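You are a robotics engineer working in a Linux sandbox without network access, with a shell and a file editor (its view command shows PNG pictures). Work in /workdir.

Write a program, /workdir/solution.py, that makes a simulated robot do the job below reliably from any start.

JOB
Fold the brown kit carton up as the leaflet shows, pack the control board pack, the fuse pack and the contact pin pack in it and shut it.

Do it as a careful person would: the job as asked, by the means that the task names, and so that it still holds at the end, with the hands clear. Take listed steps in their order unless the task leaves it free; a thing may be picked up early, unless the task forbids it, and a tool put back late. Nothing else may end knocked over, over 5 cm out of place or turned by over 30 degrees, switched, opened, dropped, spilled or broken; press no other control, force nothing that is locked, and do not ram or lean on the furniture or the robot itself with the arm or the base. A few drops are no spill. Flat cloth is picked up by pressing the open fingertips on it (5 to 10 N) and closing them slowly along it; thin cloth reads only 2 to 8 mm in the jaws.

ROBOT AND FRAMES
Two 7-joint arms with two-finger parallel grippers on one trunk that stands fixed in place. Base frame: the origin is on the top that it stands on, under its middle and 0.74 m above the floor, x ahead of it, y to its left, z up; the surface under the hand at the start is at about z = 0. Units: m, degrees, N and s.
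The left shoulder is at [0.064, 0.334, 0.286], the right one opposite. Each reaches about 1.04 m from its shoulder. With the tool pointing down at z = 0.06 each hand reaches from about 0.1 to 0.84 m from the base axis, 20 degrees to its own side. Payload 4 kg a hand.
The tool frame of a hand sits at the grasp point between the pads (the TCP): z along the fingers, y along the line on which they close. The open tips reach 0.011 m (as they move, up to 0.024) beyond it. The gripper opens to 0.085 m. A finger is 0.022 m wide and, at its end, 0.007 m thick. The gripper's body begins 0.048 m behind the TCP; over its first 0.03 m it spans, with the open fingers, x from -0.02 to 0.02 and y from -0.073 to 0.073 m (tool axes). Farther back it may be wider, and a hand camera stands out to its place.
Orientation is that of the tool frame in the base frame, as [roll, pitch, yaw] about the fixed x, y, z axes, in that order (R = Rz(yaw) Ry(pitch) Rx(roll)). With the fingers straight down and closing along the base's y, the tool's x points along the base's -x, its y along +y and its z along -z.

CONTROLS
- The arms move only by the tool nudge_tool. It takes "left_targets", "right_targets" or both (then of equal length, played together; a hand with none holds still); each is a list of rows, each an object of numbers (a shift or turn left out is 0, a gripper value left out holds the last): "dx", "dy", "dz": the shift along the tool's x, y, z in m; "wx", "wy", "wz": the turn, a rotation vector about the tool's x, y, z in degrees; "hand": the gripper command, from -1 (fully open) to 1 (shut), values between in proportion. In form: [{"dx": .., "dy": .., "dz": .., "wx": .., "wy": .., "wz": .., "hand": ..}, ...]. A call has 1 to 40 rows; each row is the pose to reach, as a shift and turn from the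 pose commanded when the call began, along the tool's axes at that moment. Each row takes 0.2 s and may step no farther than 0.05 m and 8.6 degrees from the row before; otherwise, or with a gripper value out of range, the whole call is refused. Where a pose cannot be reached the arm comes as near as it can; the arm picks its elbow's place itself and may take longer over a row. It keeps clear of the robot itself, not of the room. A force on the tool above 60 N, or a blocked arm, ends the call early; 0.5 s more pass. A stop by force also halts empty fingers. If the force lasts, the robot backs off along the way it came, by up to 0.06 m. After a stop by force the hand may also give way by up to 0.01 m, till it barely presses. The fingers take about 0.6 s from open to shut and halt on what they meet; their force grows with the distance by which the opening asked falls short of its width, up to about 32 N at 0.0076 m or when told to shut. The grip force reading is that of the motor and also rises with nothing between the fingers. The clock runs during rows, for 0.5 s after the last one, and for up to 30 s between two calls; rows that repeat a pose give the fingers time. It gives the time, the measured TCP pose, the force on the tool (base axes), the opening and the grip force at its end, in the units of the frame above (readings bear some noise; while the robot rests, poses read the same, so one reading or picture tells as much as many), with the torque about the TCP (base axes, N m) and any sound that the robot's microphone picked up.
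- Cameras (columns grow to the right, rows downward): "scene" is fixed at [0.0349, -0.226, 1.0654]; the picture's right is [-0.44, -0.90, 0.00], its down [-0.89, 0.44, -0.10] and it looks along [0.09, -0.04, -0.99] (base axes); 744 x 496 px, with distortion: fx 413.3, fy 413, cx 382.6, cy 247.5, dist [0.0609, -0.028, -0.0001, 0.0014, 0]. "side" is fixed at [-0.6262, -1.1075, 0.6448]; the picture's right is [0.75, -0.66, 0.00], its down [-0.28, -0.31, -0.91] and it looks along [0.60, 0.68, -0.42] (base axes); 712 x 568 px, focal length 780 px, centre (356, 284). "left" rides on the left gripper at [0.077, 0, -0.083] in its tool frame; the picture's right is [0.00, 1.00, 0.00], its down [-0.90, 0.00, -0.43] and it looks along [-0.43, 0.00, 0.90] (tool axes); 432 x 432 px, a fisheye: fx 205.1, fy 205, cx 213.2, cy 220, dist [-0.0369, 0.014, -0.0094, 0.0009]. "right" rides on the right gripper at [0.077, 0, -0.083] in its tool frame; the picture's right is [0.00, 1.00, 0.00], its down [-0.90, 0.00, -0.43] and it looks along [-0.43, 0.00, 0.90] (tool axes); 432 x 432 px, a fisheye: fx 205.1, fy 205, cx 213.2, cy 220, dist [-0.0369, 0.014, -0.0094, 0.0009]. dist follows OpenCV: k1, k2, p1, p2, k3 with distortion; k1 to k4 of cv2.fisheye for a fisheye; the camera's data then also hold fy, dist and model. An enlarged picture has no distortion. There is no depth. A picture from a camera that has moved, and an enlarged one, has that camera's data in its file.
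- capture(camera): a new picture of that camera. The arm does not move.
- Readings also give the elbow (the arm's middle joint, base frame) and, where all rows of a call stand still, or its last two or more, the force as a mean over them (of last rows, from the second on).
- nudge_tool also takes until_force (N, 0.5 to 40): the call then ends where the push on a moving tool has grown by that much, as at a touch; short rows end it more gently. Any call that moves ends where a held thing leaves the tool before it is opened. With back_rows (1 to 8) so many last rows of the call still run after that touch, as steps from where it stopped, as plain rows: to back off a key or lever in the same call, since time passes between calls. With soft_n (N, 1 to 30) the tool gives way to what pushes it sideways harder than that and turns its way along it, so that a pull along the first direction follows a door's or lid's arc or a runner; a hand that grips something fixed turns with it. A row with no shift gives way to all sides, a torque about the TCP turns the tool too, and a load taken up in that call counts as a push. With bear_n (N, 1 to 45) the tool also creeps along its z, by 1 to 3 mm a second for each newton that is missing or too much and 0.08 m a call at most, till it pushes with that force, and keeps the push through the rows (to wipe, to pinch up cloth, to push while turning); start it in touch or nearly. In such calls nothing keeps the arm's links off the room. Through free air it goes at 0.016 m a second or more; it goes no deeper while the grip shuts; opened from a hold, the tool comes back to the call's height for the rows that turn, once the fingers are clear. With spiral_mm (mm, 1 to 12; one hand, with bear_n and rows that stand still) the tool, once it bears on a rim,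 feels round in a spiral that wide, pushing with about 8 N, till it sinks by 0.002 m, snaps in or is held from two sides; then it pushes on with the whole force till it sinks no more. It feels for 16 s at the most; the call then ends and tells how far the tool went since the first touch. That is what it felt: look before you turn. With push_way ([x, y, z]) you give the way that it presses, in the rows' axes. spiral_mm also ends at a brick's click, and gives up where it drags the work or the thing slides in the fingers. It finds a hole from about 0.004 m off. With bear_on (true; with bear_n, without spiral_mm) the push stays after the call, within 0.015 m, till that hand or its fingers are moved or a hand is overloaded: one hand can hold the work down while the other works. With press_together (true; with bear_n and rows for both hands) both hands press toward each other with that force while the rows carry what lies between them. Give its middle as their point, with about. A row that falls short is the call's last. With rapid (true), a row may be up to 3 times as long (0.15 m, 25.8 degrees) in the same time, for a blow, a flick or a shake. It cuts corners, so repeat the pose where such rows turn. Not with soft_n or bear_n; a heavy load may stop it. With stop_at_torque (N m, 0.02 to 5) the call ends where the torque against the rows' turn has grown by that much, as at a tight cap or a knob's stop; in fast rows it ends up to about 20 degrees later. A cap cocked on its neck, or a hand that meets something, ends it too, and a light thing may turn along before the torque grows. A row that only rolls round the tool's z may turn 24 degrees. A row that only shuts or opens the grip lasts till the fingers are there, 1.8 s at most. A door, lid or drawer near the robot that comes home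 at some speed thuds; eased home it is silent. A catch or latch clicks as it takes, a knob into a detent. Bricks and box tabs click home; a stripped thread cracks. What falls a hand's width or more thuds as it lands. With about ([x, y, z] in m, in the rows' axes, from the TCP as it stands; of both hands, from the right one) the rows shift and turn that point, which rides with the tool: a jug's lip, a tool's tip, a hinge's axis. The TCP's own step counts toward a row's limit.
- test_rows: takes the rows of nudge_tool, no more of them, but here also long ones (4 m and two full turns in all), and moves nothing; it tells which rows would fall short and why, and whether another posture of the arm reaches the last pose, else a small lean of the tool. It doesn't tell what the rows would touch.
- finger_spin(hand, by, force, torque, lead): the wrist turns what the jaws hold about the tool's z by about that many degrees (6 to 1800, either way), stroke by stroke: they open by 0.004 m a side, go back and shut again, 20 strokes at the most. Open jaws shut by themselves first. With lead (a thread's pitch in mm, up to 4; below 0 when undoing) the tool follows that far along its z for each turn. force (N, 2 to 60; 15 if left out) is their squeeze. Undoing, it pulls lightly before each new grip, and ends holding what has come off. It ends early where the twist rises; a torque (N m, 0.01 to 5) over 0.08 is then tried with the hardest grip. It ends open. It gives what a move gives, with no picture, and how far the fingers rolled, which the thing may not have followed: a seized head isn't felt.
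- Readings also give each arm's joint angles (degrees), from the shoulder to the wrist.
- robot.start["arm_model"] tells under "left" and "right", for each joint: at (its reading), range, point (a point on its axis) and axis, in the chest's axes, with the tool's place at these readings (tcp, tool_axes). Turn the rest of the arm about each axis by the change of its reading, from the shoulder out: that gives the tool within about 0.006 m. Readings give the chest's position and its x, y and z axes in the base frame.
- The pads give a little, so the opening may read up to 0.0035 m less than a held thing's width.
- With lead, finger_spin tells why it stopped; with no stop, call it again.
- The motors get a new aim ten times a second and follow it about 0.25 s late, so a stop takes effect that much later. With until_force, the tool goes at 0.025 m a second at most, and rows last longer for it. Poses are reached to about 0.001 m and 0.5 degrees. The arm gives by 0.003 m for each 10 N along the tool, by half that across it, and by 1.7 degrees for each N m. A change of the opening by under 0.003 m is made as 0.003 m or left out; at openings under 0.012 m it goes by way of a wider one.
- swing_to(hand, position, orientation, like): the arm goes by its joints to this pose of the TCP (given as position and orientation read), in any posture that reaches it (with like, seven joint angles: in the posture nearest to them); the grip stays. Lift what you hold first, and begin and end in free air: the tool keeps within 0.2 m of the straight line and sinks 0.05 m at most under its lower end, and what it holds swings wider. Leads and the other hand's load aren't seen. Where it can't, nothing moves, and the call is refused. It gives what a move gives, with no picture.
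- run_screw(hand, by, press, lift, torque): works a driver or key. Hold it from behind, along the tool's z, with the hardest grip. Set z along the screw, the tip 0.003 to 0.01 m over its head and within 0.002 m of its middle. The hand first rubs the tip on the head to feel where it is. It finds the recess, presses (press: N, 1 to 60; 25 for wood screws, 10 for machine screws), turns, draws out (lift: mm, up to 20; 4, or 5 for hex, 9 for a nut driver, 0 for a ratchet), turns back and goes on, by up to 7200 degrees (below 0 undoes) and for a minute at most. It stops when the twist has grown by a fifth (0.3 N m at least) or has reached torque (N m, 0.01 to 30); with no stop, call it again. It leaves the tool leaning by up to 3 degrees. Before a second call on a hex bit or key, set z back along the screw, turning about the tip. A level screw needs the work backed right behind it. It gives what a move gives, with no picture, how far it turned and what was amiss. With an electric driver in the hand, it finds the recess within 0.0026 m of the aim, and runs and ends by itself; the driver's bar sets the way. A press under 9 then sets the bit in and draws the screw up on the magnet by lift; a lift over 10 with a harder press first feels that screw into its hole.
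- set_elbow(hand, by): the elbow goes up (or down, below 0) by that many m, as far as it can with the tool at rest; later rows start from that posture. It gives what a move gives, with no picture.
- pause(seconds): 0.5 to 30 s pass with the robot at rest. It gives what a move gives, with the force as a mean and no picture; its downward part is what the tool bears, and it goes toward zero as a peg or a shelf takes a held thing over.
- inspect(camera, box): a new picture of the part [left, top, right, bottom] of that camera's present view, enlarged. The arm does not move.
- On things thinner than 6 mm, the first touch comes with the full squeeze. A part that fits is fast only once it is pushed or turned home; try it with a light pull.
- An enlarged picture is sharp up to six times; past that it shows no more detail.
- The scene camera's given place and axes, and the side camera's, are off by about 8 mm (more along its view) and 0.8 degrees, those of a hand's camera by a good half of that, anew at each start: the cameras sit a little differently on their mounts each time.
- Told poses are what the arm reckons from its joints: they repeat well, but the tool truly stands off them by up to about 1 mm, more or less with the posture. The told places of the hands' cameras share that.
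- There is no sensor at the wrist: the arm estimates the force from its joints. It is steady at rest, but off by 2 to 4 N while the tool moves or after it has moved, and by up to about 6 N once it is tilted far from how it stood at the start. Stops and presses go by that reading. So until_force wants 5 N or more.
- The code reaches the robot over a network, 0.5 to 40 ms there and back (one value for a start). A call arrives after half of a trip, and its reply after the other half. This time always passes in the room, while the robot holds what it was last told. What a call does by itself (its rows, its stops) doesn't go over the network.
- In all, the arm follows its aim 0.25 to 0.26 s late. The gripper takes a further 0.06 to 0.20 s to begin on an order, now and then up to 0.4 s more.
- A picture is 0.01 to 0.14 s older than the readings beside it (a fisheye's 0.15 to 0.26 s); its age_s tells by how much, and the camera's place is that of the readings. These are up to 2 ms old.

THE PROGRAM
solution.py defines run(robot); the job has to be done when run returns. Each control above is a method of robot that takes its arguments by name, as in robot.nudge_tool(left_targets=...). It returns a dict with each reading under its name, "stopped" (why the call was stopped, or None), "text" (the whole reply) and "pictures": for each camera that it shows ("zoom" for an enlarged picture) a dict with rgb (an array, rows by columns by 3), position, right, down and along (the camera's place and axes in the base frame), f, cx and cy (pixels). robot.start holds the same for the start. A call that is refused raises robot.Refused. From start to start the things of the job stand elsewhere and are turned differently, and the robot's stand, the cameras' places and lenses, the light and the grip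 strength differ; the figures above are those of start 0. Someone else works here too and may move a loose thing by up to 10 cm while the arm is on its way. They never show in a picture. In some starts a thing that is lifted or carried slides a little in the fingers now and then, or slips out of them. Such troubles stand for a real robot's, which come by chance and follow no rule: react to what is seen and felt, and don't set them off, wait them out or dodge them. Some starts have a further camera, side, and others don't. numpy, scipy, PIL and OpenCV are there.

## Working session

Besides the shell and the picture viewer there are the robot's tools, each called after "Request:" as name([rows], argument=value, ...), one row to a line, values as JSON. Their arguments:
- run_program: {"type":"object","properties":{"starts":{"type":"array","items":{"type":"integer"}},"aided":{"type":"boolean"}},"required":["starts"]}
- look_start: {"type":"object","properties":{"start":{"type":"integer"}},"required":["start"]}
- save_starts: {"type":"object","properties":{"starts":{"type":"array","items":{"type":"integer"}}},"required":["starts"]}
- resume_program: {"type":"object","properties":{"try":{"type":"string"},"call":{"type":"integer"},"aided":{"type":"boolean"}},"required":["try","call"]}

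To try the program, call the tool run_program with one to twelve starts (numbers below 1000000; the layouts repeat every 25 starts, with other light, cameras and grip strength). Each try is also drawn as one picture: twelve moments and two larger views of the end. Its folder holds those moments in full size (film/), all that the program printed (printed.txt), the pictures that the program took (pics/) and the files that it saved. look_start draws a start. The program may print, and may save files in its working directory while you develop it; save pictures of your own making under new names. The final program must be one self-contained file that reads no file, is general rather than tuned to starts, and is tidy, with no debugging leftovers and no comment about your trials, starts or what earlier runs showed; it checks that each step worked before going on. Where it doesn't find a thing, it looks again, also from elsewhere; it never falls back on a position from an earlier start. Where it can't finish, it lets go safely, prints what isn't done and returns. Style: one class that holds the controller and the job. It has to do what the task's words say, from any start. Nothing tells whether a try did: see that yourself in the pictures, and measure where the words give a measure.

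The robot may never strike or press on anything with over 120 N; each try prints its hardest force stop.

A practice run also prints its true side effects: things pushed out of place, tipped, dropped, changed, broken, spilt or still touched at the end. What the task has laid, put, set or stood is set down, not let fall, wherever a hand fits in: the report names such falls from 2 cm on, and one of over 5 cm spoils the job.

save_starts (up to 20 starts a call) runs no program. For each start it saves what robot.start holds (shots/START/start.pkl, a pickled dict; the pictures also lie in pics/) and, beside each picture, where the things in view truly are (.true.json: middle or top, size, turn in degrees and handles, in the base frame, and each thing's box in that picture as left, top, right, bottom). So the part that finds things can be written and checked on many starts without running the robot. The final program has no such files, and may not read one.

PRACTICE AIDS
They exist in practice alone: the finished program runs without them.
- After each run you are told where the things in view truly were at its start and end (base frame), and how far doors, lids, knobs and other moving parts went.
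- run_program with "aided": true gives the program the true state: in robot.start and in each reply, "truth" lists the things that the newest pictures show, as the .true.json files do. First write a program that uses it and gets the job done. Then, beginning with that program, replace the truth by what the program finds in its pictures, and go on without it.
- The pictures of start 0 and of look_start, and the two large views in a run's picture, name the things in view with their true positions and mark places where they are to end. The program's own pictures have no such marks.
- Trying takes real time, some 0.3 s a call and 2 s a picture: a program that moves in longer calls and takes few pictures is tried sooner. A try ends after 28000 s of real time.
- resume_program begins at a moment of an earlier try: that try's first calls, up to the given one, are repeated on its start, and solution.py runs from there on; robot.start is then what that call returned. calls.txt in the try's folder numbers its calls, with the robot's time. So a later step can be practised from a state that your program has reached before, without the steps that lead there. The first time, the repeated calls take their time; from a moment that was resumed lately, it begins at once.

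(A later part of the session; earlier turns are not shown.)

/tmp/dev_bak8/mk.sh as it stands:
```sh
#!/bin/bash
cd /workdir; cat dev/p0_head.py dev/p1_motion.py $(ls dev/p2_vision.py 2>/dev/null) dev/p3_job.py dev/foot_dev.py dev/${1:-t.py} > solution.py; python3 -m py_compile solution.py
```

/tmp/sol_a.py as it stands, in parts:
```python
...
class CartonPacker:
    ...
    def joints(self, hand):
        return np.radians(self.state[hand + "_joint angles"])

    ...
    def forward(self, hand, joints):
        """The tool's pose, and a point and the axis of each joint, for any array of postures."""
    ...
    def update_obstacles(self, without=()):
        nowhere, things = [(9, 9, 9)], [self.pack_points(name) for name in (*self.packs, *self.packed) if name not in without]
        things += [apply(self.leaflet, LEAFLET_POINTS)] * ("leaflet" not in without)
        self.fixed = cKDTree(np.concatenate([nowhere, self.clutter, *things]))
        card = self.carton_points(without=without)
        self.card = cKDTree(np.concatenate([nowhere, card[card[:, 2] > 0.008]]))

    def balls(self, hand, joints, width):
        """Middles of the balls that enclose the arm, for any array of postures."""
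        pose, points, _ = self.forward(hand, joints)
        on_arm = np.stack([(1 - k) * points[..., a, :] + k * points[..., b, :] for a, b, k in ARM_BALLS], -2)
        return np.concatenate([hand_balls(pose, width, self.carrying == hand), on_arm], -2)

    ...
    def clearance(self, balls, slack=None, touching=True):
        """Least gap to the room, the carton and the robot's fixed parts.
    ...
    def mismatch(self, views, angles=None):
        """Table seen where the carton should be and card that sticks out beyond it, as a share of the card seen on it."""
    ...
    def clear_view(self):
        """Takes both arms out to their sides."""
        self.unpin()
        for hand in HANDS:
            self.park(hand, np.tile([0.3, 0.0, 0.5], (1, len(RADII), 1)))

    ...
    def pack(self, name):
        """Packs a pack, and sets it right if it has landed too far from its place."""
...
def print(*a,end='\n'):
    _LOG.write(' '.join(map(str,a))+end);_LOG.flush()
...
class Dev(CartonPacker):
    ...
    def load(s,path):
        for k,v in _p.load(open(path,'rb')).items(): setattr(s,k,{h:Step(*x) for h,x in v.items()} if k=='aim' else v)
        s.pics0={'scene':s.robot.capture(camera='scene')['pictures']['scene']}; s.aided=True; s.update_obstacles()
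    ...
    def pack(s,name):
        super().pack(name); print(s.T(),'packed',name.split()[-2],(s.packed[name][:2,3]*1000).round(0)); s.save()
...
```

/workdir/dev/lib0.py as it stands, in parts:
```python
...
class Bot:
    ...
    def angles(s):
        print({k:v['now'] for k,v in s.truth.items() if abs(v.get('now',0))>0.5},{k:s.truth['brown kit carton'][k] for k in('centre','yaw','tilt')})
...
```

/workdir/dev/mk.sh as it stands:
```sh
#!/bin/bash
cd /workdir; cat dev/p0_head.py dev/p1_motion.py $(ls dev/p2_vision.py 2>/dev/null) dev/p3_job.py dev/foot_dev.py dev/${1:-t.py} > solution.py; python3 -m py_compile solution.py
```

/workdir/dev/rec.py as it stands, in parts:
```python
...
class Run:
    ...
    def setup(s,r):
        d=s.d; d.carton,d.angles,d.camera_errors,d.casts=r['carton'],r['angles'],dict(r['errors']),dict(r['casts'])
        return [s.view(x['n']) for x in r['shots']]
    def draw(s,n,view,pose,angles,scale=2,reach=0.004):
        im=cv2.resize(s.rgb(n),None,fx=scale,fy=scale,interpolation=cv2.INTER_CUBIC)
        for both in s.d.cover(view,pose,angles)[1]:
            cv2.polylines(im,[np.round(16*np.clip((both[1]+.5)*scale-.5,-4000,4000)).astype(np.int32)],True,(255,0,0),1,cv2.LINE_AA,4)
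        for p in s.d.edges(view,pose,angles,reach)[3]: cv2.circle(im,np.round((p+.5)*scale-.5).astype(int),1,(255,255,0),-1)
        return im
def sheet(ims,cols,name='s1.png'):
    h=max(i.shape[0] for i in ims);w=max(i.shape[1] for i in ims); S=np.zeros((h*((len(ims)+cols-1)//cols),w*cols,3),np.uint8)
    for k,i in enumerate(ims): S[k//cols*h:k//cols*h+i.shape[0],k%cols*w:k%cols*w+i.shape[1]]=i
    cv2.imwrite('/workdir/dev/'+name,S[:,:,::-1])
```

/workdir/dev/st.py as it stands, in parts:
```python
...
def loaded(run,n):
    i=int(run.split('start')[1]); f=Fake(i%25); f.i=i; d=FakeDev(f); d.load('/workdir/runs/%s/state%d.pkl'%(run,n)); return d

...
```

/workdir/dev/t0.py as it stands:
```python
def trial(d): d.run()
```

```bash
cd /workdir/dev; cat /tmp/m20 | cut -c1-90; 
```

```text
start [ 0.09 -0.15] -4 side -1.0 {'board': [0.28, -0.54], 'fuse': [0.12, -0.59], 'pin': [0
leaflet [ 0.351 -0.144]
far side        -0.165-0.125-0.085-0.045-0.005 0.035 0.075 0.115 0.155 0.195 139s
          0.090   2.5+  2.7+  3.1   4.6     .   7.1+  3.3   3.3   4.0   5.2 
          0.105   2.8+  3.0+  3.5   4.7     .   5.1   3.8   3.6   4.2       
          0.120   3.1+  3.2+  3.5+  3.8     .   4.9+ 10.6-                  
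          0.135   4.2-  4.2+  3.7+  4.1-    .     .                         
          0.150   4.6-  4.2-  4.5+  5.3+    .                               
          0.165   5.7-  5.7-  5.7+  6.3+    .                               
          0.180   8.4+  8.1+  6.6+  7.2+                                    
          0.195     .     .     .     .                                     
near side       -0.165-0.125-0.085-0.045 0.195 18s
          0.090         4.2-              4.7 
          0.135                           5.0-
          0.165     .                         
          0.180   5.3+  5.9+  6.1+            
          0.195         4.7   4.9     .       
          0.210           .     .     .       
far front ear   -0.165-0.125-0.085-0.045-0.005 0.035 0.075 0.195 42s
          0.090           .                                   . 
          0.120                                               . 
          0.135               1.2+                            . 
          0.150   3.6+  2.1+  1.9+  1.2   2.1   6.0-    .       
          0.165   4.2+  2.9+  3.2+  2.1   2.4-                  
          0.180   4.6+  3.4+  2.8   2.3                         
          0.195         3.5   3.1   2.7                         
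          0.210         4.1   3.8   3.6                         
far back ear    -0.165-0.125-0.085-0.045-0.005 0.035 0.075 0.115 0.155 0.195 36s
          0.090           .                                               . 
          0.120                                                           . 
          0.135                 .                                         . 
          0.150     .   4.4+  4.1+  2.2   2.2   1.9   1.6-  2.1-  2.5-      
          0.165   4.6+  3.8+  2.8+  2.5   1.7-  2.4-  2.8-                  
          0.180   3.0+  2.4+  2.3+  2.6                                     
          0.195         2.3+  2.5+  3.1                                     
          0.210         3.5+  4.0   3.7+                                    
          0.225                     5.9+                                    
near front ear  -0.165-0.125-0.085-0.045-0.005 0.035 0.075 0.115 33s
          0.135                 .                               
          0.150     .     .     .     .     .   3.8   3.1-    . 
          0.165     .     .     .     .     .   4.5-  3.3-      
          0.180   6.6+    .     .   6.9+                        
          0.195         6.1+    .   5.4+                        
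          0.210         4.1+  4.1+  3.6+                        
          0.225                     2.2+                        
near back ear   -0.165-0.125-0.085-0.045-0.005 0.035 0.075 0.115 0.155 38s
          0.090     .                                                 
          0.105     .                                                 
          0.120           .                                           
          0.135           .   3.4+                                    
          0.150           .   3.6+  2.9     .     .     .     .     . 
          0.165           .   3.8+  2.7   2.9-    .     .             
          0.180           .   3.6+  2.7                               
          0.195           .   3.2+  2.7                               
          0.210           .   3.2+  2.8+                              
          0.225                     2.4+                              
inner           -0.165-0.125-0.085-0.045-0.005 0.035 0.075 40s
          0.120   4.6+                                    
          0.135   4.1+  2.7+  2.9+                        
          0.150   3.6+  2.7+  3.0+  3.1+  6.8   8.1  12.8 
          0.165   2.7   2.6   2.1+  3.1+  6.2-  8.6-    . 
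          0.180   2.5   2.4   2.2+  2.8+                  
          0.195   2.4   2.2   2.1+  2.9+                  
          0.210   2.3   1.8   1.7+  3.5                   
          0.225                     6.1+                  
inner           -0.165-0.125-0.085-0.045-0.005 0.035 0.075 33s
          0.120     .                                     
          0.135     .     .   7.2+                        
          0.150   7.6   7.3   5.8   5.5+  5.6   5.9   7.4 
          0.165   5.5   4.8   5.7   5.0+  4.6+  7.1-  9.8-
          0.180   4.1   4.0   4.7   5.2+  4.5+            
          0.195   3.5   3.5   4.2+  4.8+  5.4+            
          0.210   3.1   3.1   3.7+  4.8+    .             
          0.225   3.3+  3.3+  3.3+  5.1+    .             
front           -0.165-0.125-0.085-0.045-0.005 0.035 0.075 0.115 52s
          0.120     .                                           
          0.135   9.2+        4.7+                            . 
          0.150   5.7   5.0+  4.1+  4.5+  5.1   5.8- 10.1     . 
          0.165   4.5   4.1   4.0   3.6+  4.4+  5.3- 11.4-      
          0.180   3.6   3.5   3.7   3.6+  4.2+                  
          0.195   3.3   3.2   3.5   3.7   4.5                   
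          0.210   3.1   3.0   3.3   3.6   4.2                   
          0.225   3.3+  3.3+  3.2+  4.7+    .                   
rim             -0.165-0.125-0.085-0.045-0.005 0.035 0.075 0.115 0.155 48s
          0.090     .                                                 
          0.105     .                                         .       
          0.120     .                                         .       
          0.135   5.8-        6.4+                            .     . 
          0.150   3.5-    .   6.0+  4.7   4.8   4.6   4.8   7.5     . 
          0.165   3.2-  3.6-  3.7   3.8   4.2+  4.1+  6.6-            
          0.180   3.5   3.3   3.4   3.4   3.7+  4.3+                  
          0.195   3.1   3.1   3.0   3.2   3.5+  3.7+                  
          0.210   2.9   2.9   2.9   2.9   3.2+  3.5+                  
          0.225   3.2+  3.2+  3.1+  3.0+  3.0+  3.6+                  
          0.240                                 3.2+                  
flap            -0.165-0.125-0.085-0.045-0.005 0.035 0.075 0.115 0.155 73s
          0.090  12.5-    .                                       2.5-
          0.105  10.7-    .                                 3.4+  2.0-
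          0.120  10.3-  6.5-                                4.3+  1.7-
          0.135   8.9-  5.9-                                1.7-  2.1-
          0.150   8.2-  4.4-                    2.4-  2.0-  1.6-  1.8-
          0.165   6.4-  3.8-  4.0-  2.9-  2.4-  1.7-  1.4-            
          0.180     .     .                     2.5   2.4             
          0.195     .     .                     2.5   2.5             
          0.210   6.2     .     .   4.4   3.8   2.5   3.1             
          0.225     .                           3.5+  3.6+            
          0.240                                 3.6+  3.6+            
near wing       -0.165-0.005 0.035 0.075 0.115 0.155 13s
          0.090     .                               
          0.105     .                               
          0.135                           1.8-    . 
          0.150               2.8   1.8   1.8-    . 
          0.165               2.1+  1.8             
          0.180               1.9+  1.8             
          0.195               1.8+  1.8             
          0.210           .   1.8+  2.0             
          0.225               1.8+  2.8+            
          0.240               1.8+  2.5+            
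far wing        -0.165-0.045-0.005 0.035 0.075 0.115 0.155 23s
          0.090     .                                     
          0.105     .                                     
          0.120                                       6.4-
          0.135                                 5.6   7.8-
          0.150                     4.9   5.7   6.1     . 
          0.165           .     .   5.8+  4.9+            
          0.180                     6.0+  5.2+            
          0.195                     5.6+  5.8+            
          0.210                 .   5.5+  7.5+            
          0.225                     7.5+  8.8+            
          0.240                    10.7+ 11.4+            
back            -0.165-0.125-0.085-0.045-0.005 0.035 0.075 0.115 0.155 67s
          0.135                                               .       
          0.150                                 5.7     .     .     . 
          0.165                       .     .   5.6     .             
          0.180               4.7-  6.3-    .   5.5     .             
          0.195   4.4-  4.9-  5.2-  5.7-  6.5-  5.3     .             
          0.210   5.5-                    4.7   5.0     .             
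          0.225   3.7   4.9   4.6   5.1   3.2   5.2+    .             
          0.240   4.5   6.0   6.0   6.0   2.6   4.9+    .             
lid             -0.165-0.125-0.085-0.045-0.005 0.035 0.075 0.115 0.155 22s
          0.150                                               .     . 
          0.165                       .           .     .             
          0.180               4.5-  5.0-  4.3   4.6   4.6             
          0.195   3.5-  3.8-  4.2-  4.8-  4.1   4.4   3.9             
          0.210   2.8-  3.3-  3.6-  3.6   3.5   3.7   3.6             
          0.225   2.7   3.4   3.6   3.5   3.1   3.3   3.3             
          0.240   2.2   2.8   2.9   2.8   2.9   3.1   3.1             
```

```bash
cd /workdir/dev; grep -n "" ../runs/078_start31/log.txt | tail -n 62 | head -34 | cut -c1-200; cat pv.py; ls ../runs/078_start31 ../runs/078_start31/film; ls ../runs/078_start31/pics | tail -50 | tr '\n' ' '
```

```text
52:#564 t889 c76 station near wing [0.225 0.035] 0 
53:#601 t942 c80 == near wing l -0.1 -0.0 v c0.4 pin 0.05,0.24 -0.4 -0.4 u c1.6
54:#609 t954 c80  track [0.227 0.033] -1 err [-2.9  0.2] 0.4  
55:#616 t960 c80  track [0.227 0.033] -1 err [-3. -0.] 0.3  
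56:#630 t989 c81  track [0.228 0.033] -2 err [-3.4 -0.5] 0.5 {'near wing': (98, 96)} 
57:#630 t989 c87 station far wing [0.165 0.075] 0 
58:#639 t1007 c88 BADVISION track [0.228 0.033] -2 err [-3.8 -2.2] 0.6  
59:#648 t1016 c88  moved16 [0.189 0.031] -5 err [-3.3 -1.7] 0.6  
60:#654 t1021 c88  track [0.189 0.031] -5 err [-2.9 -2.1] 0.4  
61:#662 t1030 c89  moved16 [0.18  0.062] -4 err [-3.  -2.5] 0.6  
62:#668 t1034 c89  track [0.18  0.062] -4 err [-2.9 -2.1] 0.5  
63:#676 t1043 c89  moved7 [0.175 0.073] -2 err [-3.  -1.5] 0.1 {'flap': (43, 48)} 
64:#676 t1043 c90 == far wing l 0.1 0.0 v c1.1 pin -0.05,0.18 -0.0 0.5 u c2.8
65:#691 t1095 c92  track [0.175 0.073] -2 err [-1.7 -2.7] 0.2  
66:#698 t1101 c92  track [0.175 0.073] -2 err [-1.8 -2.6] -0.0  
67:#712 t1131 c93  track [0.175 0.074] -2 err [-2.3 -1.7] -0.0 {'far wing': (96, 95)} 
68:#712 t1131 c99 station back [ 0.24  -0.045] 0 
69:#730 t1161 c100  moved10 [ 0.231 -0.033] -4 err [0.3 0.5] 0.2  
70:#747 t1183 c101  moved6 [ 0.24  -0.046] -3 err [-0.6 -2.2] 0.4  
71:#747 t1183 c103 == back r 0.0 0.0 u c1.9 pin -0.05,-0.04 0.0 0.0 u c1.2
72:#775 t1226 c104  track [ 0.241 -0.046] -2 err [-0.8 -0.3] 0.2 {'back': (37, 36), 'far wing': (96, 91)} 
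73:#806 t1278 c108 packed board [-35. -12.]
74:#824 t1305 c110 aside fuse [ 0.11 -0.6 ]
75:  pack err fuse scene [0.4 2.1] -4.4
76:#843 t1338 c114  track [ 0.241 -0.046] -2 err [ 0.7 -0.4] -0.0 {'lid': (-4, -17), 'far wing': (97, 91)} 
77:#849 t1346 c114 packed fuse [34. 45.]
78:#866 t1373 c118  track [ 0.241 -0.046] -2 err [ 0.9 -2.2] 0.1 {'far wing': (97, 91)} 
79:#872 t1381 c118 packed pin [ 38. -20.]
80:#872 t1381 c118 == lid r -0.4 -0.3 v c3.4 pin 0.03,-0.08 -0.2 0.6 u c0.1
81:#895 t1416 c122  track [ 0.241 -0.046] -2 err [-1.5 -3.2] 0.4 {'lid': (-4, -17)} shots6
82:#902 t1426 c122  track [ 0.241 -0.046] -2 err [-1.  -2.2] 0.1 {'back': (27, 36), 'lid': (-5, -17)} 
83:   w [999, -23, 72] [ 0.8 -1.9] -0.3   #904 t1430 c122 r tip [  9.7 316.5  25.5] lag [-0.1  0.6  0.1] F [1. 3. 0.] w 0.0848 
84:  #905 nudge_tool ['stopped in row 32 (right hand): the force on the tool passed its limit at 65 N (the readings are from after the stop); the commanded pose is now the measured one']
85:   w [64, 50, 73] [-1.2 -1.4] -0.8   #906 t1437 c122 r tip [  9.5  77.  159.4] lag [0. 0. 0.] F [ 3. -1.  3.] w 0.0795 SHORT
# pv.py RUN_START n1,n2.. [height] : pictures taken at those calls -> s1.png
import sys,glob,cv2,numpy as np
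D='/workdir/runs/'+sys.argv[1]; Hh=int(sys.argv[3]) if len(sys.argv)>3 else 400
calls=[l.split() for l in open(D+'/calls.txt')]; pics=sorted(f for f in glob.glob(D+'/pics/*.png') if not f.split('/')[-1].startswith('000'))
ns=[int(c[0]) for c in calls if c[3] in('capture','inspect')]
ims=[]
for n in sys.argv[2].split(','):
    f=glob.glob(D+'/film/%s*'%n[1:])[0] if n[0]=='f' else pics[ns.index(int(n))]; im=cv2.imread(f); im=cv2.resize(im,None,fx=Hh/im.shape[0],fy=Hh/im.shape[0],interpolation=cv2.INTER_AREA); cv2.putText(im,n,(5,20),0,.6,(0,0,255),2); ims.append(im)
cv2.imwrite('/workdir/dev/s1.png',np.hstack(ims))
../runs/078_start31:
calls.txt
film
film.png
log.txt
map.pkl
pics
printed.txt
records.pkl
solution.py
state1029.pkl
state150.pkl
state211.pkl
state304.pkl
state330.pkl
state373.pkl
state427.pkl
state460.pkl
state480.pkl
state500.pkl
state530.pkl
state564.pkl
state630.pkl
state712.pkl
state775.pkl
state806.pkl
state849.pkl
state872.pkl

../runs/078_start31/film:
00_0s.png
01_71s.png
02_220s.png
03_425s.png
04_726s.png
05_1112s.png
06_1403s.png
07_1554s.png
08_1565s.png
09_1569s.png
10_1578s.png
11_1590s.png
913_right.json 913_right.png 922_left.json 922_left.png 924_right.json 924_right.png 931_right.json 931_right.png 940_left.json 940_left.png 942_right.json 942_right.png 944_scene.json 944_scene.png 950_scene.json 950_scene.png 952_left.json 952_left.png 954_right.json 954_right.png 959_left.json 959_left.png 961_right.json 961_right.png 963_scene.json 963_scene.png 965_scene.json 965_scene.png 968_left.json 968_left.png 970_right.json 970_right.png 976_left.json 976_left.png 978_right.json 978_right.png 980_scene.json 980_scene.png 986_scene.json 986_scene.png 988_left.json 988_left.png 990_right.json 990_right.png 995_left.json 995_left.png 997_right.json 997_right.png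 999_scene.json 999_scene.png 
```

```bash
cd /workdir/dev; grep -E "capture|inspect" ../runs/078_start31/calls.txt | tail -60 | awk '{print $1":"$5$6}' | tr '\n' ' ' | cut -c1-1500; echo; sed -n '896,908p' ../runs/078_start31/calls.txt | cut -c1-150; python3 pv.py 078_start31 900,902,904,906 440
```

```text
830: 841: 843: 849: 855: 864: 866: 872: 881: 883: 885: 891: 893: 895: 900: 902: 904: 906: 909: 911: 917: 919: 921: 927: 929: 931: 936: 938: 940: 945: 947: 949: 955: 957: 964: 966: 970: 972: 979: 981: 989: 991: 996: 998: 1000: 1002: 1004: 1006: 1008: 1010: 1012: 1014: 1016: 1018: 1020: 1022: 1025: 1027: 1029: 1030: 

896 1421.9 s nudge_tool
897 1423.4 s nudge_tool
898 1424.1 s nudge_tool
899 1425.1 s pause
900 1425.2 s capture
901 1426.2 s pause
902 1426.2 s capture
903 1430.4 s nudge_tool
904 1430.4 s capture
905 1437.2 s nudge_tool
906 1437.2 s capture
907 1438.5 s nudge_tool
908 1439.5 s pause
```

View /workdir/dev/s1.png

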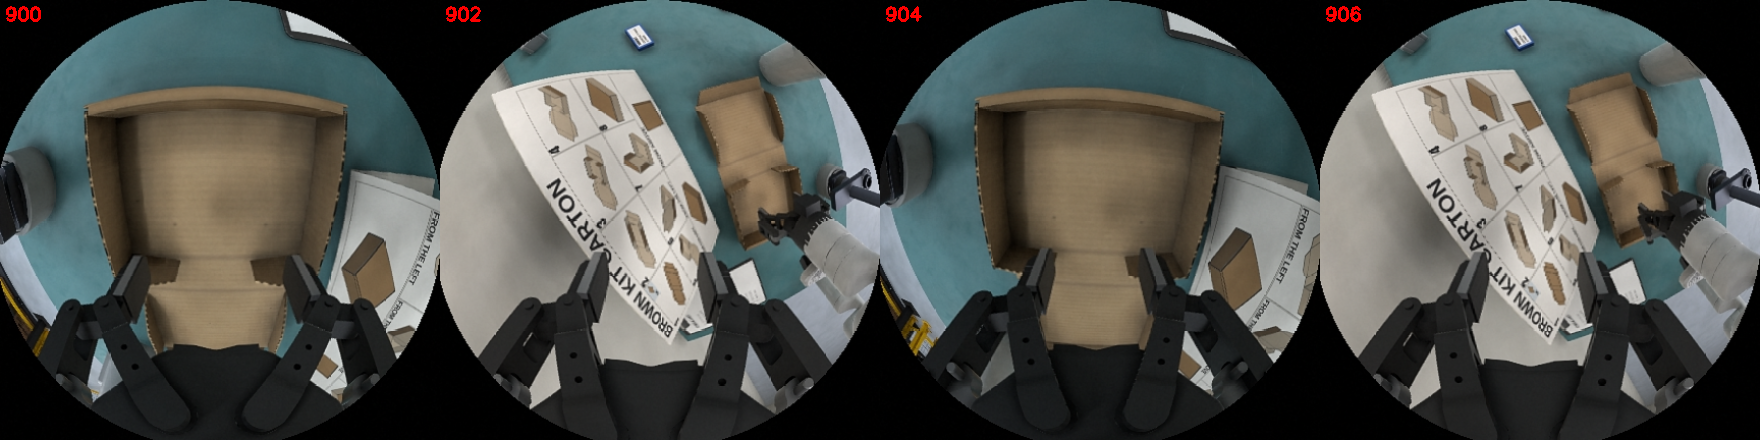

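```bash
cd /workdir/dev; sed -i "s/startswith('000'))/startswith('000')); pics.sort(key=lambda f:int(f.split('\/')[-1].split('_')[0]))/" pv.py; python3 pv.py 078_start31 900,902,906,909,1030 400
```

```text
(no output)
```

View /workdir/dev/s1.png

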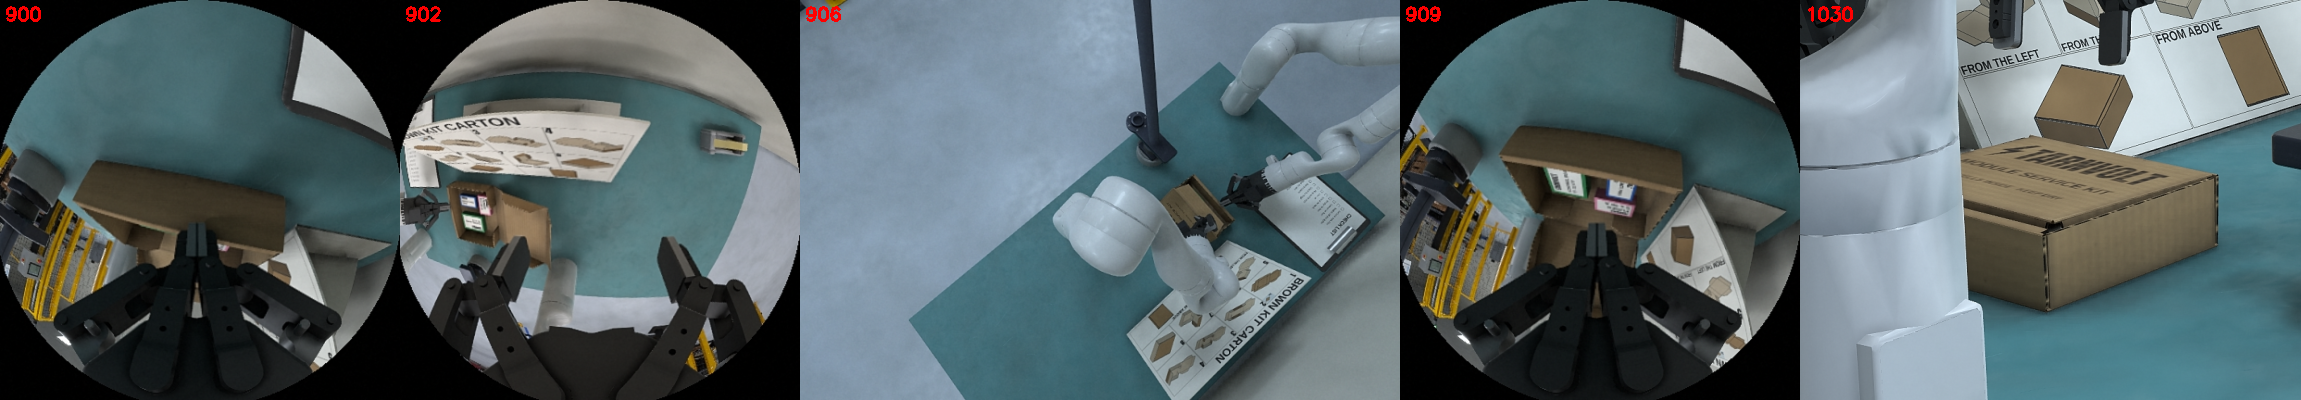

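```bash
cd /workdir/dev; awk '$1>=775 && $1<=850 {printf "%s:%s:%s ", $1,$2,substr($4,1,5)}' ../runs/078_start31/calls.txt; echo; awk '$1>=546 && $1<=580 {printf "%s:%s:%s ", $1,$2,substr($4,1,5)}' ../runs/078_start46/calls.txt; python3 pv.py 078_start31 775,806,813,824,830,841 330; cp s1.png s2.png; python3 pv.py 078_start46 554,556,563,565,567 380 || true
```

```text
775:1225.9:captu 776:1228.5:nudge 777:1230.3:swing 778:1232.1:swing 779:1233.8:swing 780:1236.1:swing 781:1238.2:swing 782:1239.5:nudge 783:1240.6:pause 784:1240.6:captu 785:1242.2:nudge 786:1243.8:nudge 787:1245.5:nudge 788:1247.0:nudge 789:1248.9:swing 790:1250.9:swing 791:1255.7:swing 792:1257.8:swing 793:1259.6:swing 794:1261.9:swing 795:1263.8:swing 796:1266.1:swing 797:1267.1:pause 798:1267.1:captu 799:1268.2:pause 800:1268.2:captu 801:1270.3:nudge 802:1273.4:nudge 803:1274.8:nudge 804:1276.4:nudge 805:1277.5:pause 806:1277.5:captu 807:1281.4:swing 808:1283.6:swing 809:1286.0:swing 810:1288.5:swing 811:1289.2:nudge 812:1290.2:pause 813:1290.2:captu 814:1291.7:nudge 815:1293.3:nudge 816:1294.5:nudge 817:1296.0:nudge 818:1297.1:swing 819:1298.1:nudge 820:1301.2:nudge 821:1302.5:nudge 822:1304.2:nudge 823:1305.2:pause 824:1305.3:captu 825:1306.4:pause 826:1306.4:captu 827:1309.9:swing 828:1311.0:nudge 829:1312.1:pause 830:1312.1:captu 831:1313.5:nudge 832:1315.2:nudge 833:1316.3:nudge 834:1317.8:nudge 835:1325.2:swing 836:1328.8:swing 837:1331.3:swing 838:1333.5:swing 839:1335.7:swing 840:1336.7:pause 841:1336.8:captu 842:1337.8:pause 843:1337.8:captu 844:1339.1:nudge 845:1342.5:nudge 846:1343.5:nudge 847:1344.9:nudge 848:1346.0:pause 849:1346.0:captu 850:1348.3:swing 
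546:922.3:captu 547:925.1:nudge 548:927.6:swing 549:930.2:swing 550:932.5:swing 551:934.9:swing 552:936.0:nudge 553:937.0:pause 554:937.0:captu 555:938.0:pause 556:938.0:captu 557:939.1:nudge 558:940.7:nudge 559:941.4:nudge 560:942.4:pause 561:942.4:captu 562:943.4:pause 563:943.4:captu 564:944.6:pause 565:944.6:captu 566:947.5:nudge 567:949.5:swing 568:951.5:swing 569:954.8:swing 570:958.1:swing 571:959.1:pause 572:959.1:captu 573:960.1:pause 574:960.1:captu 575:961.1:pause 576:961.1:captu 577:967.6:swing 578:970.8:swing 579:972.8:swing 580:974.8:swing Traceback (most recent call last):
  File "/workdir/dev/pv.py", line 8, in <module>
    f=glob.glob(D+'/film/%s*'%n[1:])[0] if n[0]=='f' else pics[ns.index(int(n))]; im=cv2.imread(f); im=cv2.resize(im,None,fx=Hh/im.shape[0],fy=Hh/im.shape[0],interpolation=cv2.INTER_AREA); cv2.putText(im,n,(5,20),0,.6,(0,0,255),2); ims.append(im)
                                                               ~~~~~~~~^^^^^^^^
ValueError: 567 is not in list
```

```bash
cd /workdir/dev; python3 pv.py 078_start46 554,556,561,563,565 380; python3 - <<'E'
import cv2,numpy as np
a=cv2.imread('s2.png');b=cv2.imread('s1.png');w=max(a.shape[1],b.shape[1])
p=lambda i:np.pad(i,((0,0),(0,w-i.shape[1]),(0,0)))
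cv2.imwrite('s1.png',np.vstack([p(a),p(b)]))
E
```

```text
(no output)
```

View /workdir/dev/s1.png

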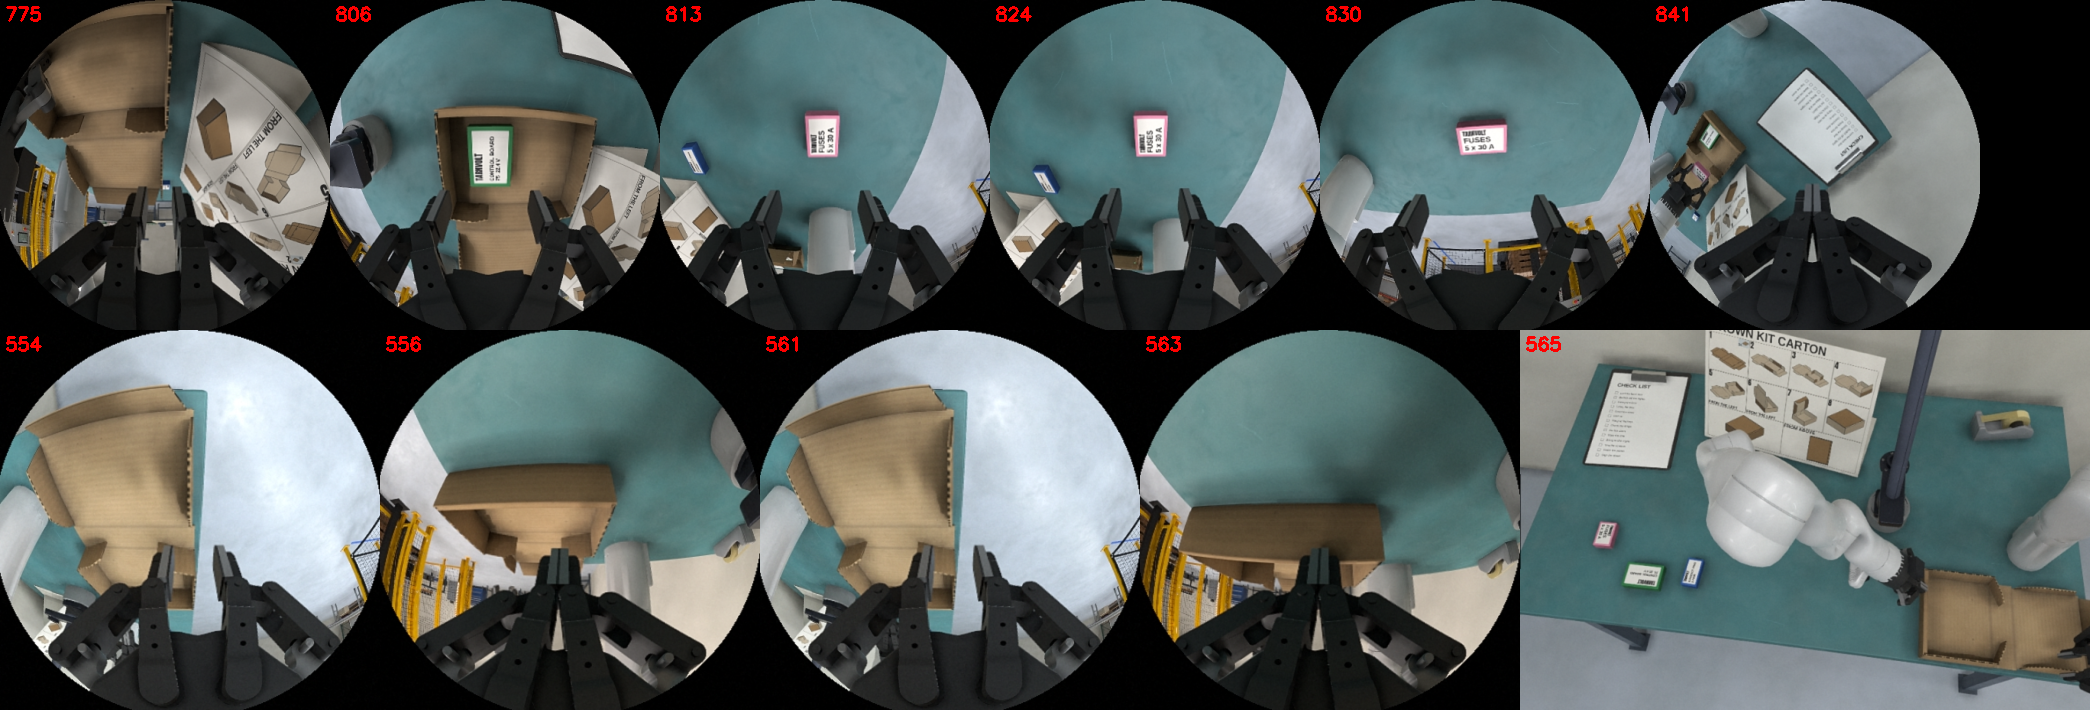

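```bash
cd /workdir/dev; cat st.py rec.py; cat fake.py
```

```text
import sys; sys.path.insert(0,'/workdir/dev')
from fake import *
def loaded(run,n):
    i=int(run.split('start')[1]); f=Fake(i%25); f.i=i; d=FakeDev(f); d.load('/workdir/runs/%s/state%d.pkl'%(run,n)); return d

def mapped(run):
    i=int(run.split('start')[1]); f=Fake(i%25); f.i=i; d=FakeDev(f)
    for k,v in pickle.load(open('/workdir/runs/%s/map.pkl'%run,'rb')).items(): setattr(d,k,v)
    d.leaflet_home=d.leaflet; d.update_obstacles(); d.clear_view(); return d
import sys,time; sys.path.insert(0,'/workdir/dev')
from fake import *
np.set_printoptions(precision=2,suppress=True,linewidth=200)
class Run:
    def __init__(s,D):
        s.D=D=D if D[0]=='/' else '/workdir/runs/'+D
        calls=[int(l.split()[0]) for l in open(D+'/calls.txt') if l.split()[-1] in('capture','inspect')] if os.path.exists(D+'/calls.txt') else None
        F=sorted([f[:-4] for f in glob.glob(D+'/pics/*.png') if not os.path.basename(f).startswith('000') and os.path.exists(f[:-4]+'.json')],key=lambda f:int(os.path.basename(f).split('_')[0]))
        s.file=dict(zip(calls,F)); s.calls=calls; s.records=pickle.load(open(D+'/records.pkl','rb')) if os.path.exists(D+'/records.pkl') else []
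        s.d=CartonPacker(Fake(0)); s.d.look=None
    def view(s,n):
        f=s.file[n]; return s.d.view_of(f.split('_')[-1],load(f))
    def rgb(s,n): return load(s.file[n])['rgb']
    def setup(s,r):
        d=s.d; d.carton,d.angles,d.camera_errors,d.casts=r['carton'],r['angles'],dict(r['errors']),dict(r['casts'])
        return [s.view(x['n']) for x in r['shots']]
    def draw(s,n,view,pose,angles,scale=2,reach=0.004):
        im=cv2.resize(s.rgb(n),None,fx=scale,fy=scale,interpolation=cv2.INTER_CUBIC)
        for both in s.d.cover(view,pose,angles)[1]:
            cv2.polylines(im,[np.round(16*np.clip((both[1]+.5)*scale-.5,-4000,4000)).astype(np.int32)],True,(255,0,0),1,cv2.LINE_AA,4)
        for p in s.d.edges(view,pose,angles,reach)[3]: cv2.circle(im,np.round((p+.5)*scale-.5).astype(int),1,(255,255,0),-1)
        return im
def sheet(ims,cols,name='s1.png'):
    h=max(i.shape[0] for i in ims);w=max(i.shape[1] for i in ims); S=np.zeros((h*((len(ims)+cols-1)//cols),w*cols,3),np.uint8)
    for k,i in enumerate(ims): S[k//cols*h:k//cols*h+i.shape[0],k%cols*w:k%cols*w+i.shape[1]]=i
    cv2.imwrite('/workdir/dev/'+name,S[:,:,::-1])
# offline stand-in: kinematics only, for checking the planner
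import sys,os; sys.path.insert(0,'/workdir/dev'); os.chdir('/tmp')
from common import *
src=open(os.environ.get('SOL','/workdir/solution.py')).read(); G={}; exec(compile(src,'solution.py','exec'),G); globals().update({k:v for k,v in G.items() if k not in('print','project','run')})
import builtins; G['print']=builtins.print
class Fake:
    class Refused(Exception): pass
    def __init__(s,i):
        s.start=start(i); s.T=truth(i); s.start['truth']=s.tr(); s.k=CartonPacker(s); s.q={h:s.k.joints(h) for h in HANDS}; s.cmd={h:s.k.aim[h].pose for h in HANDS}; s.w={h:.085 for h in HANDS}; s.t=0
    def tr(s): return [dict(t) for t in s.T.values()]
    def reply(s,text=''):
        r=dict(stopped=None,text=text,time=s.t,truth=s.tr(),pictures=s.start['pictures'])
        for h in HANDS:
            T=s.cmd[h].copy(); low=tip_of(Step(T,s.w[h]))[2]+tip_corner(T[:3,:3],-UP)[2]
            if low<-0.004: T[2,3]+=0.003-low
            r.update({h+'_position':T[:3,3].tolist(),h+'_orientation':Rotation.from_matrix(T[:3,:3]).as_euler('xyz',degrees=True).tolist(),h+'_force':[0,0,0],h+'_grip_width':s.w[h],h+'_joint angles':np.degrees(s.q[h]).round(1).tolist()})
        return r
    def nudge_tool(s,**a):
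        text=''
        for h in HANDS:
            C=s.cmd[h]
            for r in a.get(h+'_targets',[]):
                T=C@frame(Rotation.from_rotvec([r['wx'],r['wy'],r['wz']],degrees=True).as_matrix(),[r['dx'],r['dy'],r['dz']])
                q,m=s.k.inverse(h,s.q[h][None],T[None],4); s.q[h]=q[0]; s.cmd[h]=T; s.w[h]=(1-r['hand'])/2*WIDE
                if m[0]>0.003: text='out of reach'; break
        s.t+=0.5+0.2*max(len(a.get(h+'_targets',[])) for h in HANDS)
        return s.reply(text)
    def swing_to(s,hand,position,orientation,like):
        s.t+=0.7+np.abs(np.radians(like)-s.q[hand]).max(); s.q[hand]=np.radians(like); s.cmd[hand]=s.k.forward(hand,s.q[hand])[0]; return s.reply()
    def capture(s,**a): return s.reply()
    inspect=pause=capture
class FakeDev(G['Dev']):
    def lag(s,h):
        f=sys._getframe(1); n=f.f_code.co_name; L=f.f_locals
        return (L['depth']*UP*.9 if 'early' in L else .006*UP) if n=='pin' else (L['wanted']*L['out'] if 'wanted' in L else .003*UP) if n=='lift' else .003*UP if n=='drag' else np.zeros(3)
    def measured(s,h):
        m=super().measured(h); f=sys._getframe(1)
        return Step(m.pose,m.width+.008) if f.f_code.co_name in('pick','holds') else m
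    def note(s,r): s.state=r; s.sounds.append('click'); return r
    def zoom(s,*a): pass
    def save(s): pass
    def look(s,*c): return []
    def track(s,*a,**k): s.update_obstacles()
    def track_leaflet(s,last):
        s.leaflet=toward(s.leaflet,last,min(1,0.014/max(1e-6,np.linalg.norm((last-s.leaflet)[:2,3])))); s.update_obstacles(); print('leaflet',s.leaflet[:2,3].round(3))
    def find_pack(s,n,v): return True
    def find_leaflet(s,*a): return (s.leaflet,1) if not a[0] else super().find_leaflet(*a)
    def survey(s):
        T=s.robot.r.T; s.seen=T; s.carton,_=s.true_state(); s.clear_view()
        def put(t): return on_table(*t['centre'][:2],t['yaw'])
        i=s.robot.r.i
        for j in range(i%25,200,25):
            if os.path.exists('/workdir/shots/%d'%j): T={**truth(j),**T}
        s.packs={n:put(T[n]) for n in PACKS if n in T}
        V=[s.view_of('scene',s.robot.start['pictures']['scene'])]; s.map_table(V)
        cl=[np.zeros((0,3))]; away=np.ones(MAP.shape[:2],bool)
        for n,t in T.items():
            if 'size' not in t or 'carton' in n or n=='inside' or n in PACKS: continue
            x,y,z=t['size']; P=apply(put(t),fill(rectangle(x,y,0.02),0.005)); away[cells(P)]=False
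            if n=='leaflet':
                p=on_table(t['centre'][0]+float(os.environ.get('PUSH',0)),t['centre'][1]+float(os.environ.get('PUSHY',0)),float(os.environ.get('YAW',t['yaw']+90))); s.leaflet=s.leaflet_home=shifted(p,*(-.0965*p[:2,0]),0)
                s.wall=(np.array([1.,0,0]),{10:.53,20:.58}.get(i%25,.625))
            else: cl.append(P[::4])
        for x,y in((0,0),(.064,.334),(.064,-.334)): away[np.linalg.norm(MAP[...,:2]-(x,y),axis=-1)<.06]=False
        s.clutter=np.concatenate(cl); s.open=distance_in(away); s.update_obstacles()
        print('start',s.carton[:2,3].round(2),'%.0f'%np.degrees(s.carton[1,0]),'side',np.sign(s.lengthwise[1]),{n.split()[-2]:p[:2,3].round(2).tolist() for n,p in s.packs.items()})
    def stage(s,plan,pin):
        s.costs=getattr(s,'costs','')+' %s:%.1f'%(''.join(w[0] for w in s.now.split()),plan.cost+(pin.cost if pin else 0))
        if os.environ.get('V'): return super().stage(plan,pin)
        return CartonPacker.stage(s,plan,pin)
    def folds(s):
        F=super().folds()
        if os.environ.get('ORDER'): F=[F[k] for k in (0,2,3,1,4,5)]+F[6:]
        return F
    def shut(s,*a): CartonPacker.shut(s,*a)
    def run(s):
        super().run(); print(getattr(s,'costs',''))
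G['Dev']=FakeDev
if __name__=='__main__':
    for i in eval(sys.argv[1]):
        print('-----',i); f=Fake(i); f.i=i; G['run'](f); sys.stdout.flush()
```

```bash
cd /workdir/dev; export OMP_NUM_THREADS=1 OPENBLAS_NUM_THREADS=1; ./mk.sh t0.py; cat > /tmp/a1.py <<'E'
import sys; sys.path.insert(0,'/workdir/dev')
from st import *
d=loaded('078_start31',806); d.clear_view()
d.packs['fuse pack']=pickle.load(open('/workdir/runs/078_start31/state849.pkl','rb'))['packs'].get('fuse pack',d.packs['fuse pack'])
base=G['CartonPacker'].route
def route(s,hand,goal,width,direct,ceiling=None):
    r=base(s,hand,goal,width,direct,ceiling)
    if r:
        q=np.concatenate([np.linspace(a,b,200) for a,b in zip([s.joints(hand)]+r[:-1],r)])
        c=s.clearance(s.balls(hand,q,width)); print(hand,'carry' if s.carrying else '',ceiling,len(r),'legs',[round(float(np.abs(b-a).max()),1) for a,b in zip([s.joints(hand)]+r[:-1],r)],'min %.3f'%c.min(),'at',s.forward(hand,q[c.argmin()])[0][:3,3].round(2))
    return r
G['CartonPacker'].route=route
import copy
S={k:copy.deepcopy(getattr(d,k)) for k in('packs','packed')}
for i in range(5):
    d.packs,d.packed=copy.deepcopy(S['packs']),copy.deepcopy(S['packed']); d.update_obstacles(); d.pack('fuse pack')
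E
python3 /tmp/a1.py 2>&1 | tail -40
cat > /tmp/a2.py <<'E'
import sys; sys.path.insert(0,'/workdir/dev')
from rec import *
R=Run('078_start46'); r=[r for r in R.records if len(r['shots'])>2][0]; V=R.setup(r); d=R.d
print([ (x['n'],x['camera']) for x in r['shots']])
d.carton=r['truth'][0]; 
for v in V[:3]: print(v.camera,d.mismatch([v]),d.mismatch([v],{**d.angles,**r['truth'][1]}))
print({k:(round(d.angles[k]),round(v)) for k,v in r['truth'][1].items()})
pal=np.array([(0,0,0),(0,130,130),(160,110,50),(255,255,255),(150,150,150),(255,100,200),(0,255,0),(0,0,255)],np.uint8)
sheet([R.draw(x['n'],v,d.carton,d.angles,1) for x,v in zip(r['shots'][:3],V)]+[pal[v.kinds] for v in V[:3]],3)
E
python3 /tmp/a2.py
```

```text
right  None 1 legs [1.4] min 0.058 at [ 0.06 -0.72  0.36]
right carry 0.2 1 legs [0.2] min 0.059 at [ 0.08 -0.55  0.13]
#15 t18 c1 aside fuse [ 0.11 -0.6 ]
right  None 1 legs [0.9] min 0.059 at [ 0.11 -0.6   0.12]
right carry 0.32 3 legs [0.3, 1.4, 1.1] min 0.029 at [ 0.32 -0.31  0.21]
#29 t37 c4 packed fuse [33. 45.]
right  None 3 legs [0.3, 1.1, 0.5] min 0.032 at [ 0.39 -0.3   0.2 ]
right carry 0.2 1 legs [0.2] min 0.059 at [ 0.08 -0.55  0.13]
#43 t54 c5 aside fuse [ 0.11 -0.6 ]
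right  None 1 legs [0.9] min 0.059 at [ 0.11 -0.6   0.12]
right carry 0.32 3 legs [2.3, 0.6, 0.2] min 0.027 at [ 0.33 -0.21  0.19]
#57 t73 c7 packed fuse [33. 45.]
right  None 2 legs [0.8, 1.0] min 0.027 at [ 0.37 -0.23  0.17]
right carry 0.2 1 legs [0.2] min 0.059 at [ 0.08 -0.55  0.13]
#71 t90 c8 aside fuse [ 0.11 -0.6 ]
right  None 1 legs [0.9] min 0.059 at [ 0.11 -0.6   0.12]
right carry 0.32 2 legs [2.0, 1.0] min 0.040 at [ 0.13 -0.6   0.13]
#85 t109 c11 packed fuse [33. 45.]
right  None 2 legs [0.2, 1.9] min 0.025 at [ 0.37 -0.29  0.17]
right carry 0.2 1 legs [0.2] min 0.059 at [ 0.08 -0.55  0.13]
#99 t127 c13 aside fuse [ 0.11 -0.6 ]
right  None 1 legs [0.9] min 0.059 at [ 0.11 -0.6   0.12]
right carry 0.32 3 legs [0.9, 0.8, 1.0] min 0.028 at [ 0.33 -0.29  0.21]
#113 t146 c17 packed fuse [33. 45.]
right  None 2 legs [0.5, 2.4] min 0.023 at [ 0.37 -0.32  0.16]
right carry 0.2 1 legs [0.2] min 0.059 at [ 0.08 -0.55  0.13]
#127 t164 c18 aside fuse [ 0.11 -0.6 ]
right  None 1 legs [0.9] min 0.059 at [ 0.11 -0.6   0.12]
right carry 0.32 3 legs [1.8, 0.6, 0.6] min 0.028 at [ 0.27 -0.34  0.2 ]
#141 t183 c21 packed fuse [33. 45.]
[(318, 'left'), (320, 'right'), (322, 'scene')]
left 0.003309612708006597 0.0033053769114393845
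right 0.08398810621726904 0.08383299729978967
scene 0.0012727633104151384 0.0012712810038343519
{'front': (1, 0), 'rim': (1, 1), 'inner': (1, 1), 'back': (0, 0), 'lid': (0, 0), 'far side': (85, 85), 'far front ear': (86, 85), 'far back ear': (84, 83), 'near side': (85, 86), 'near front ear': (84, 85), 'near back ear': (84, 84)}
```

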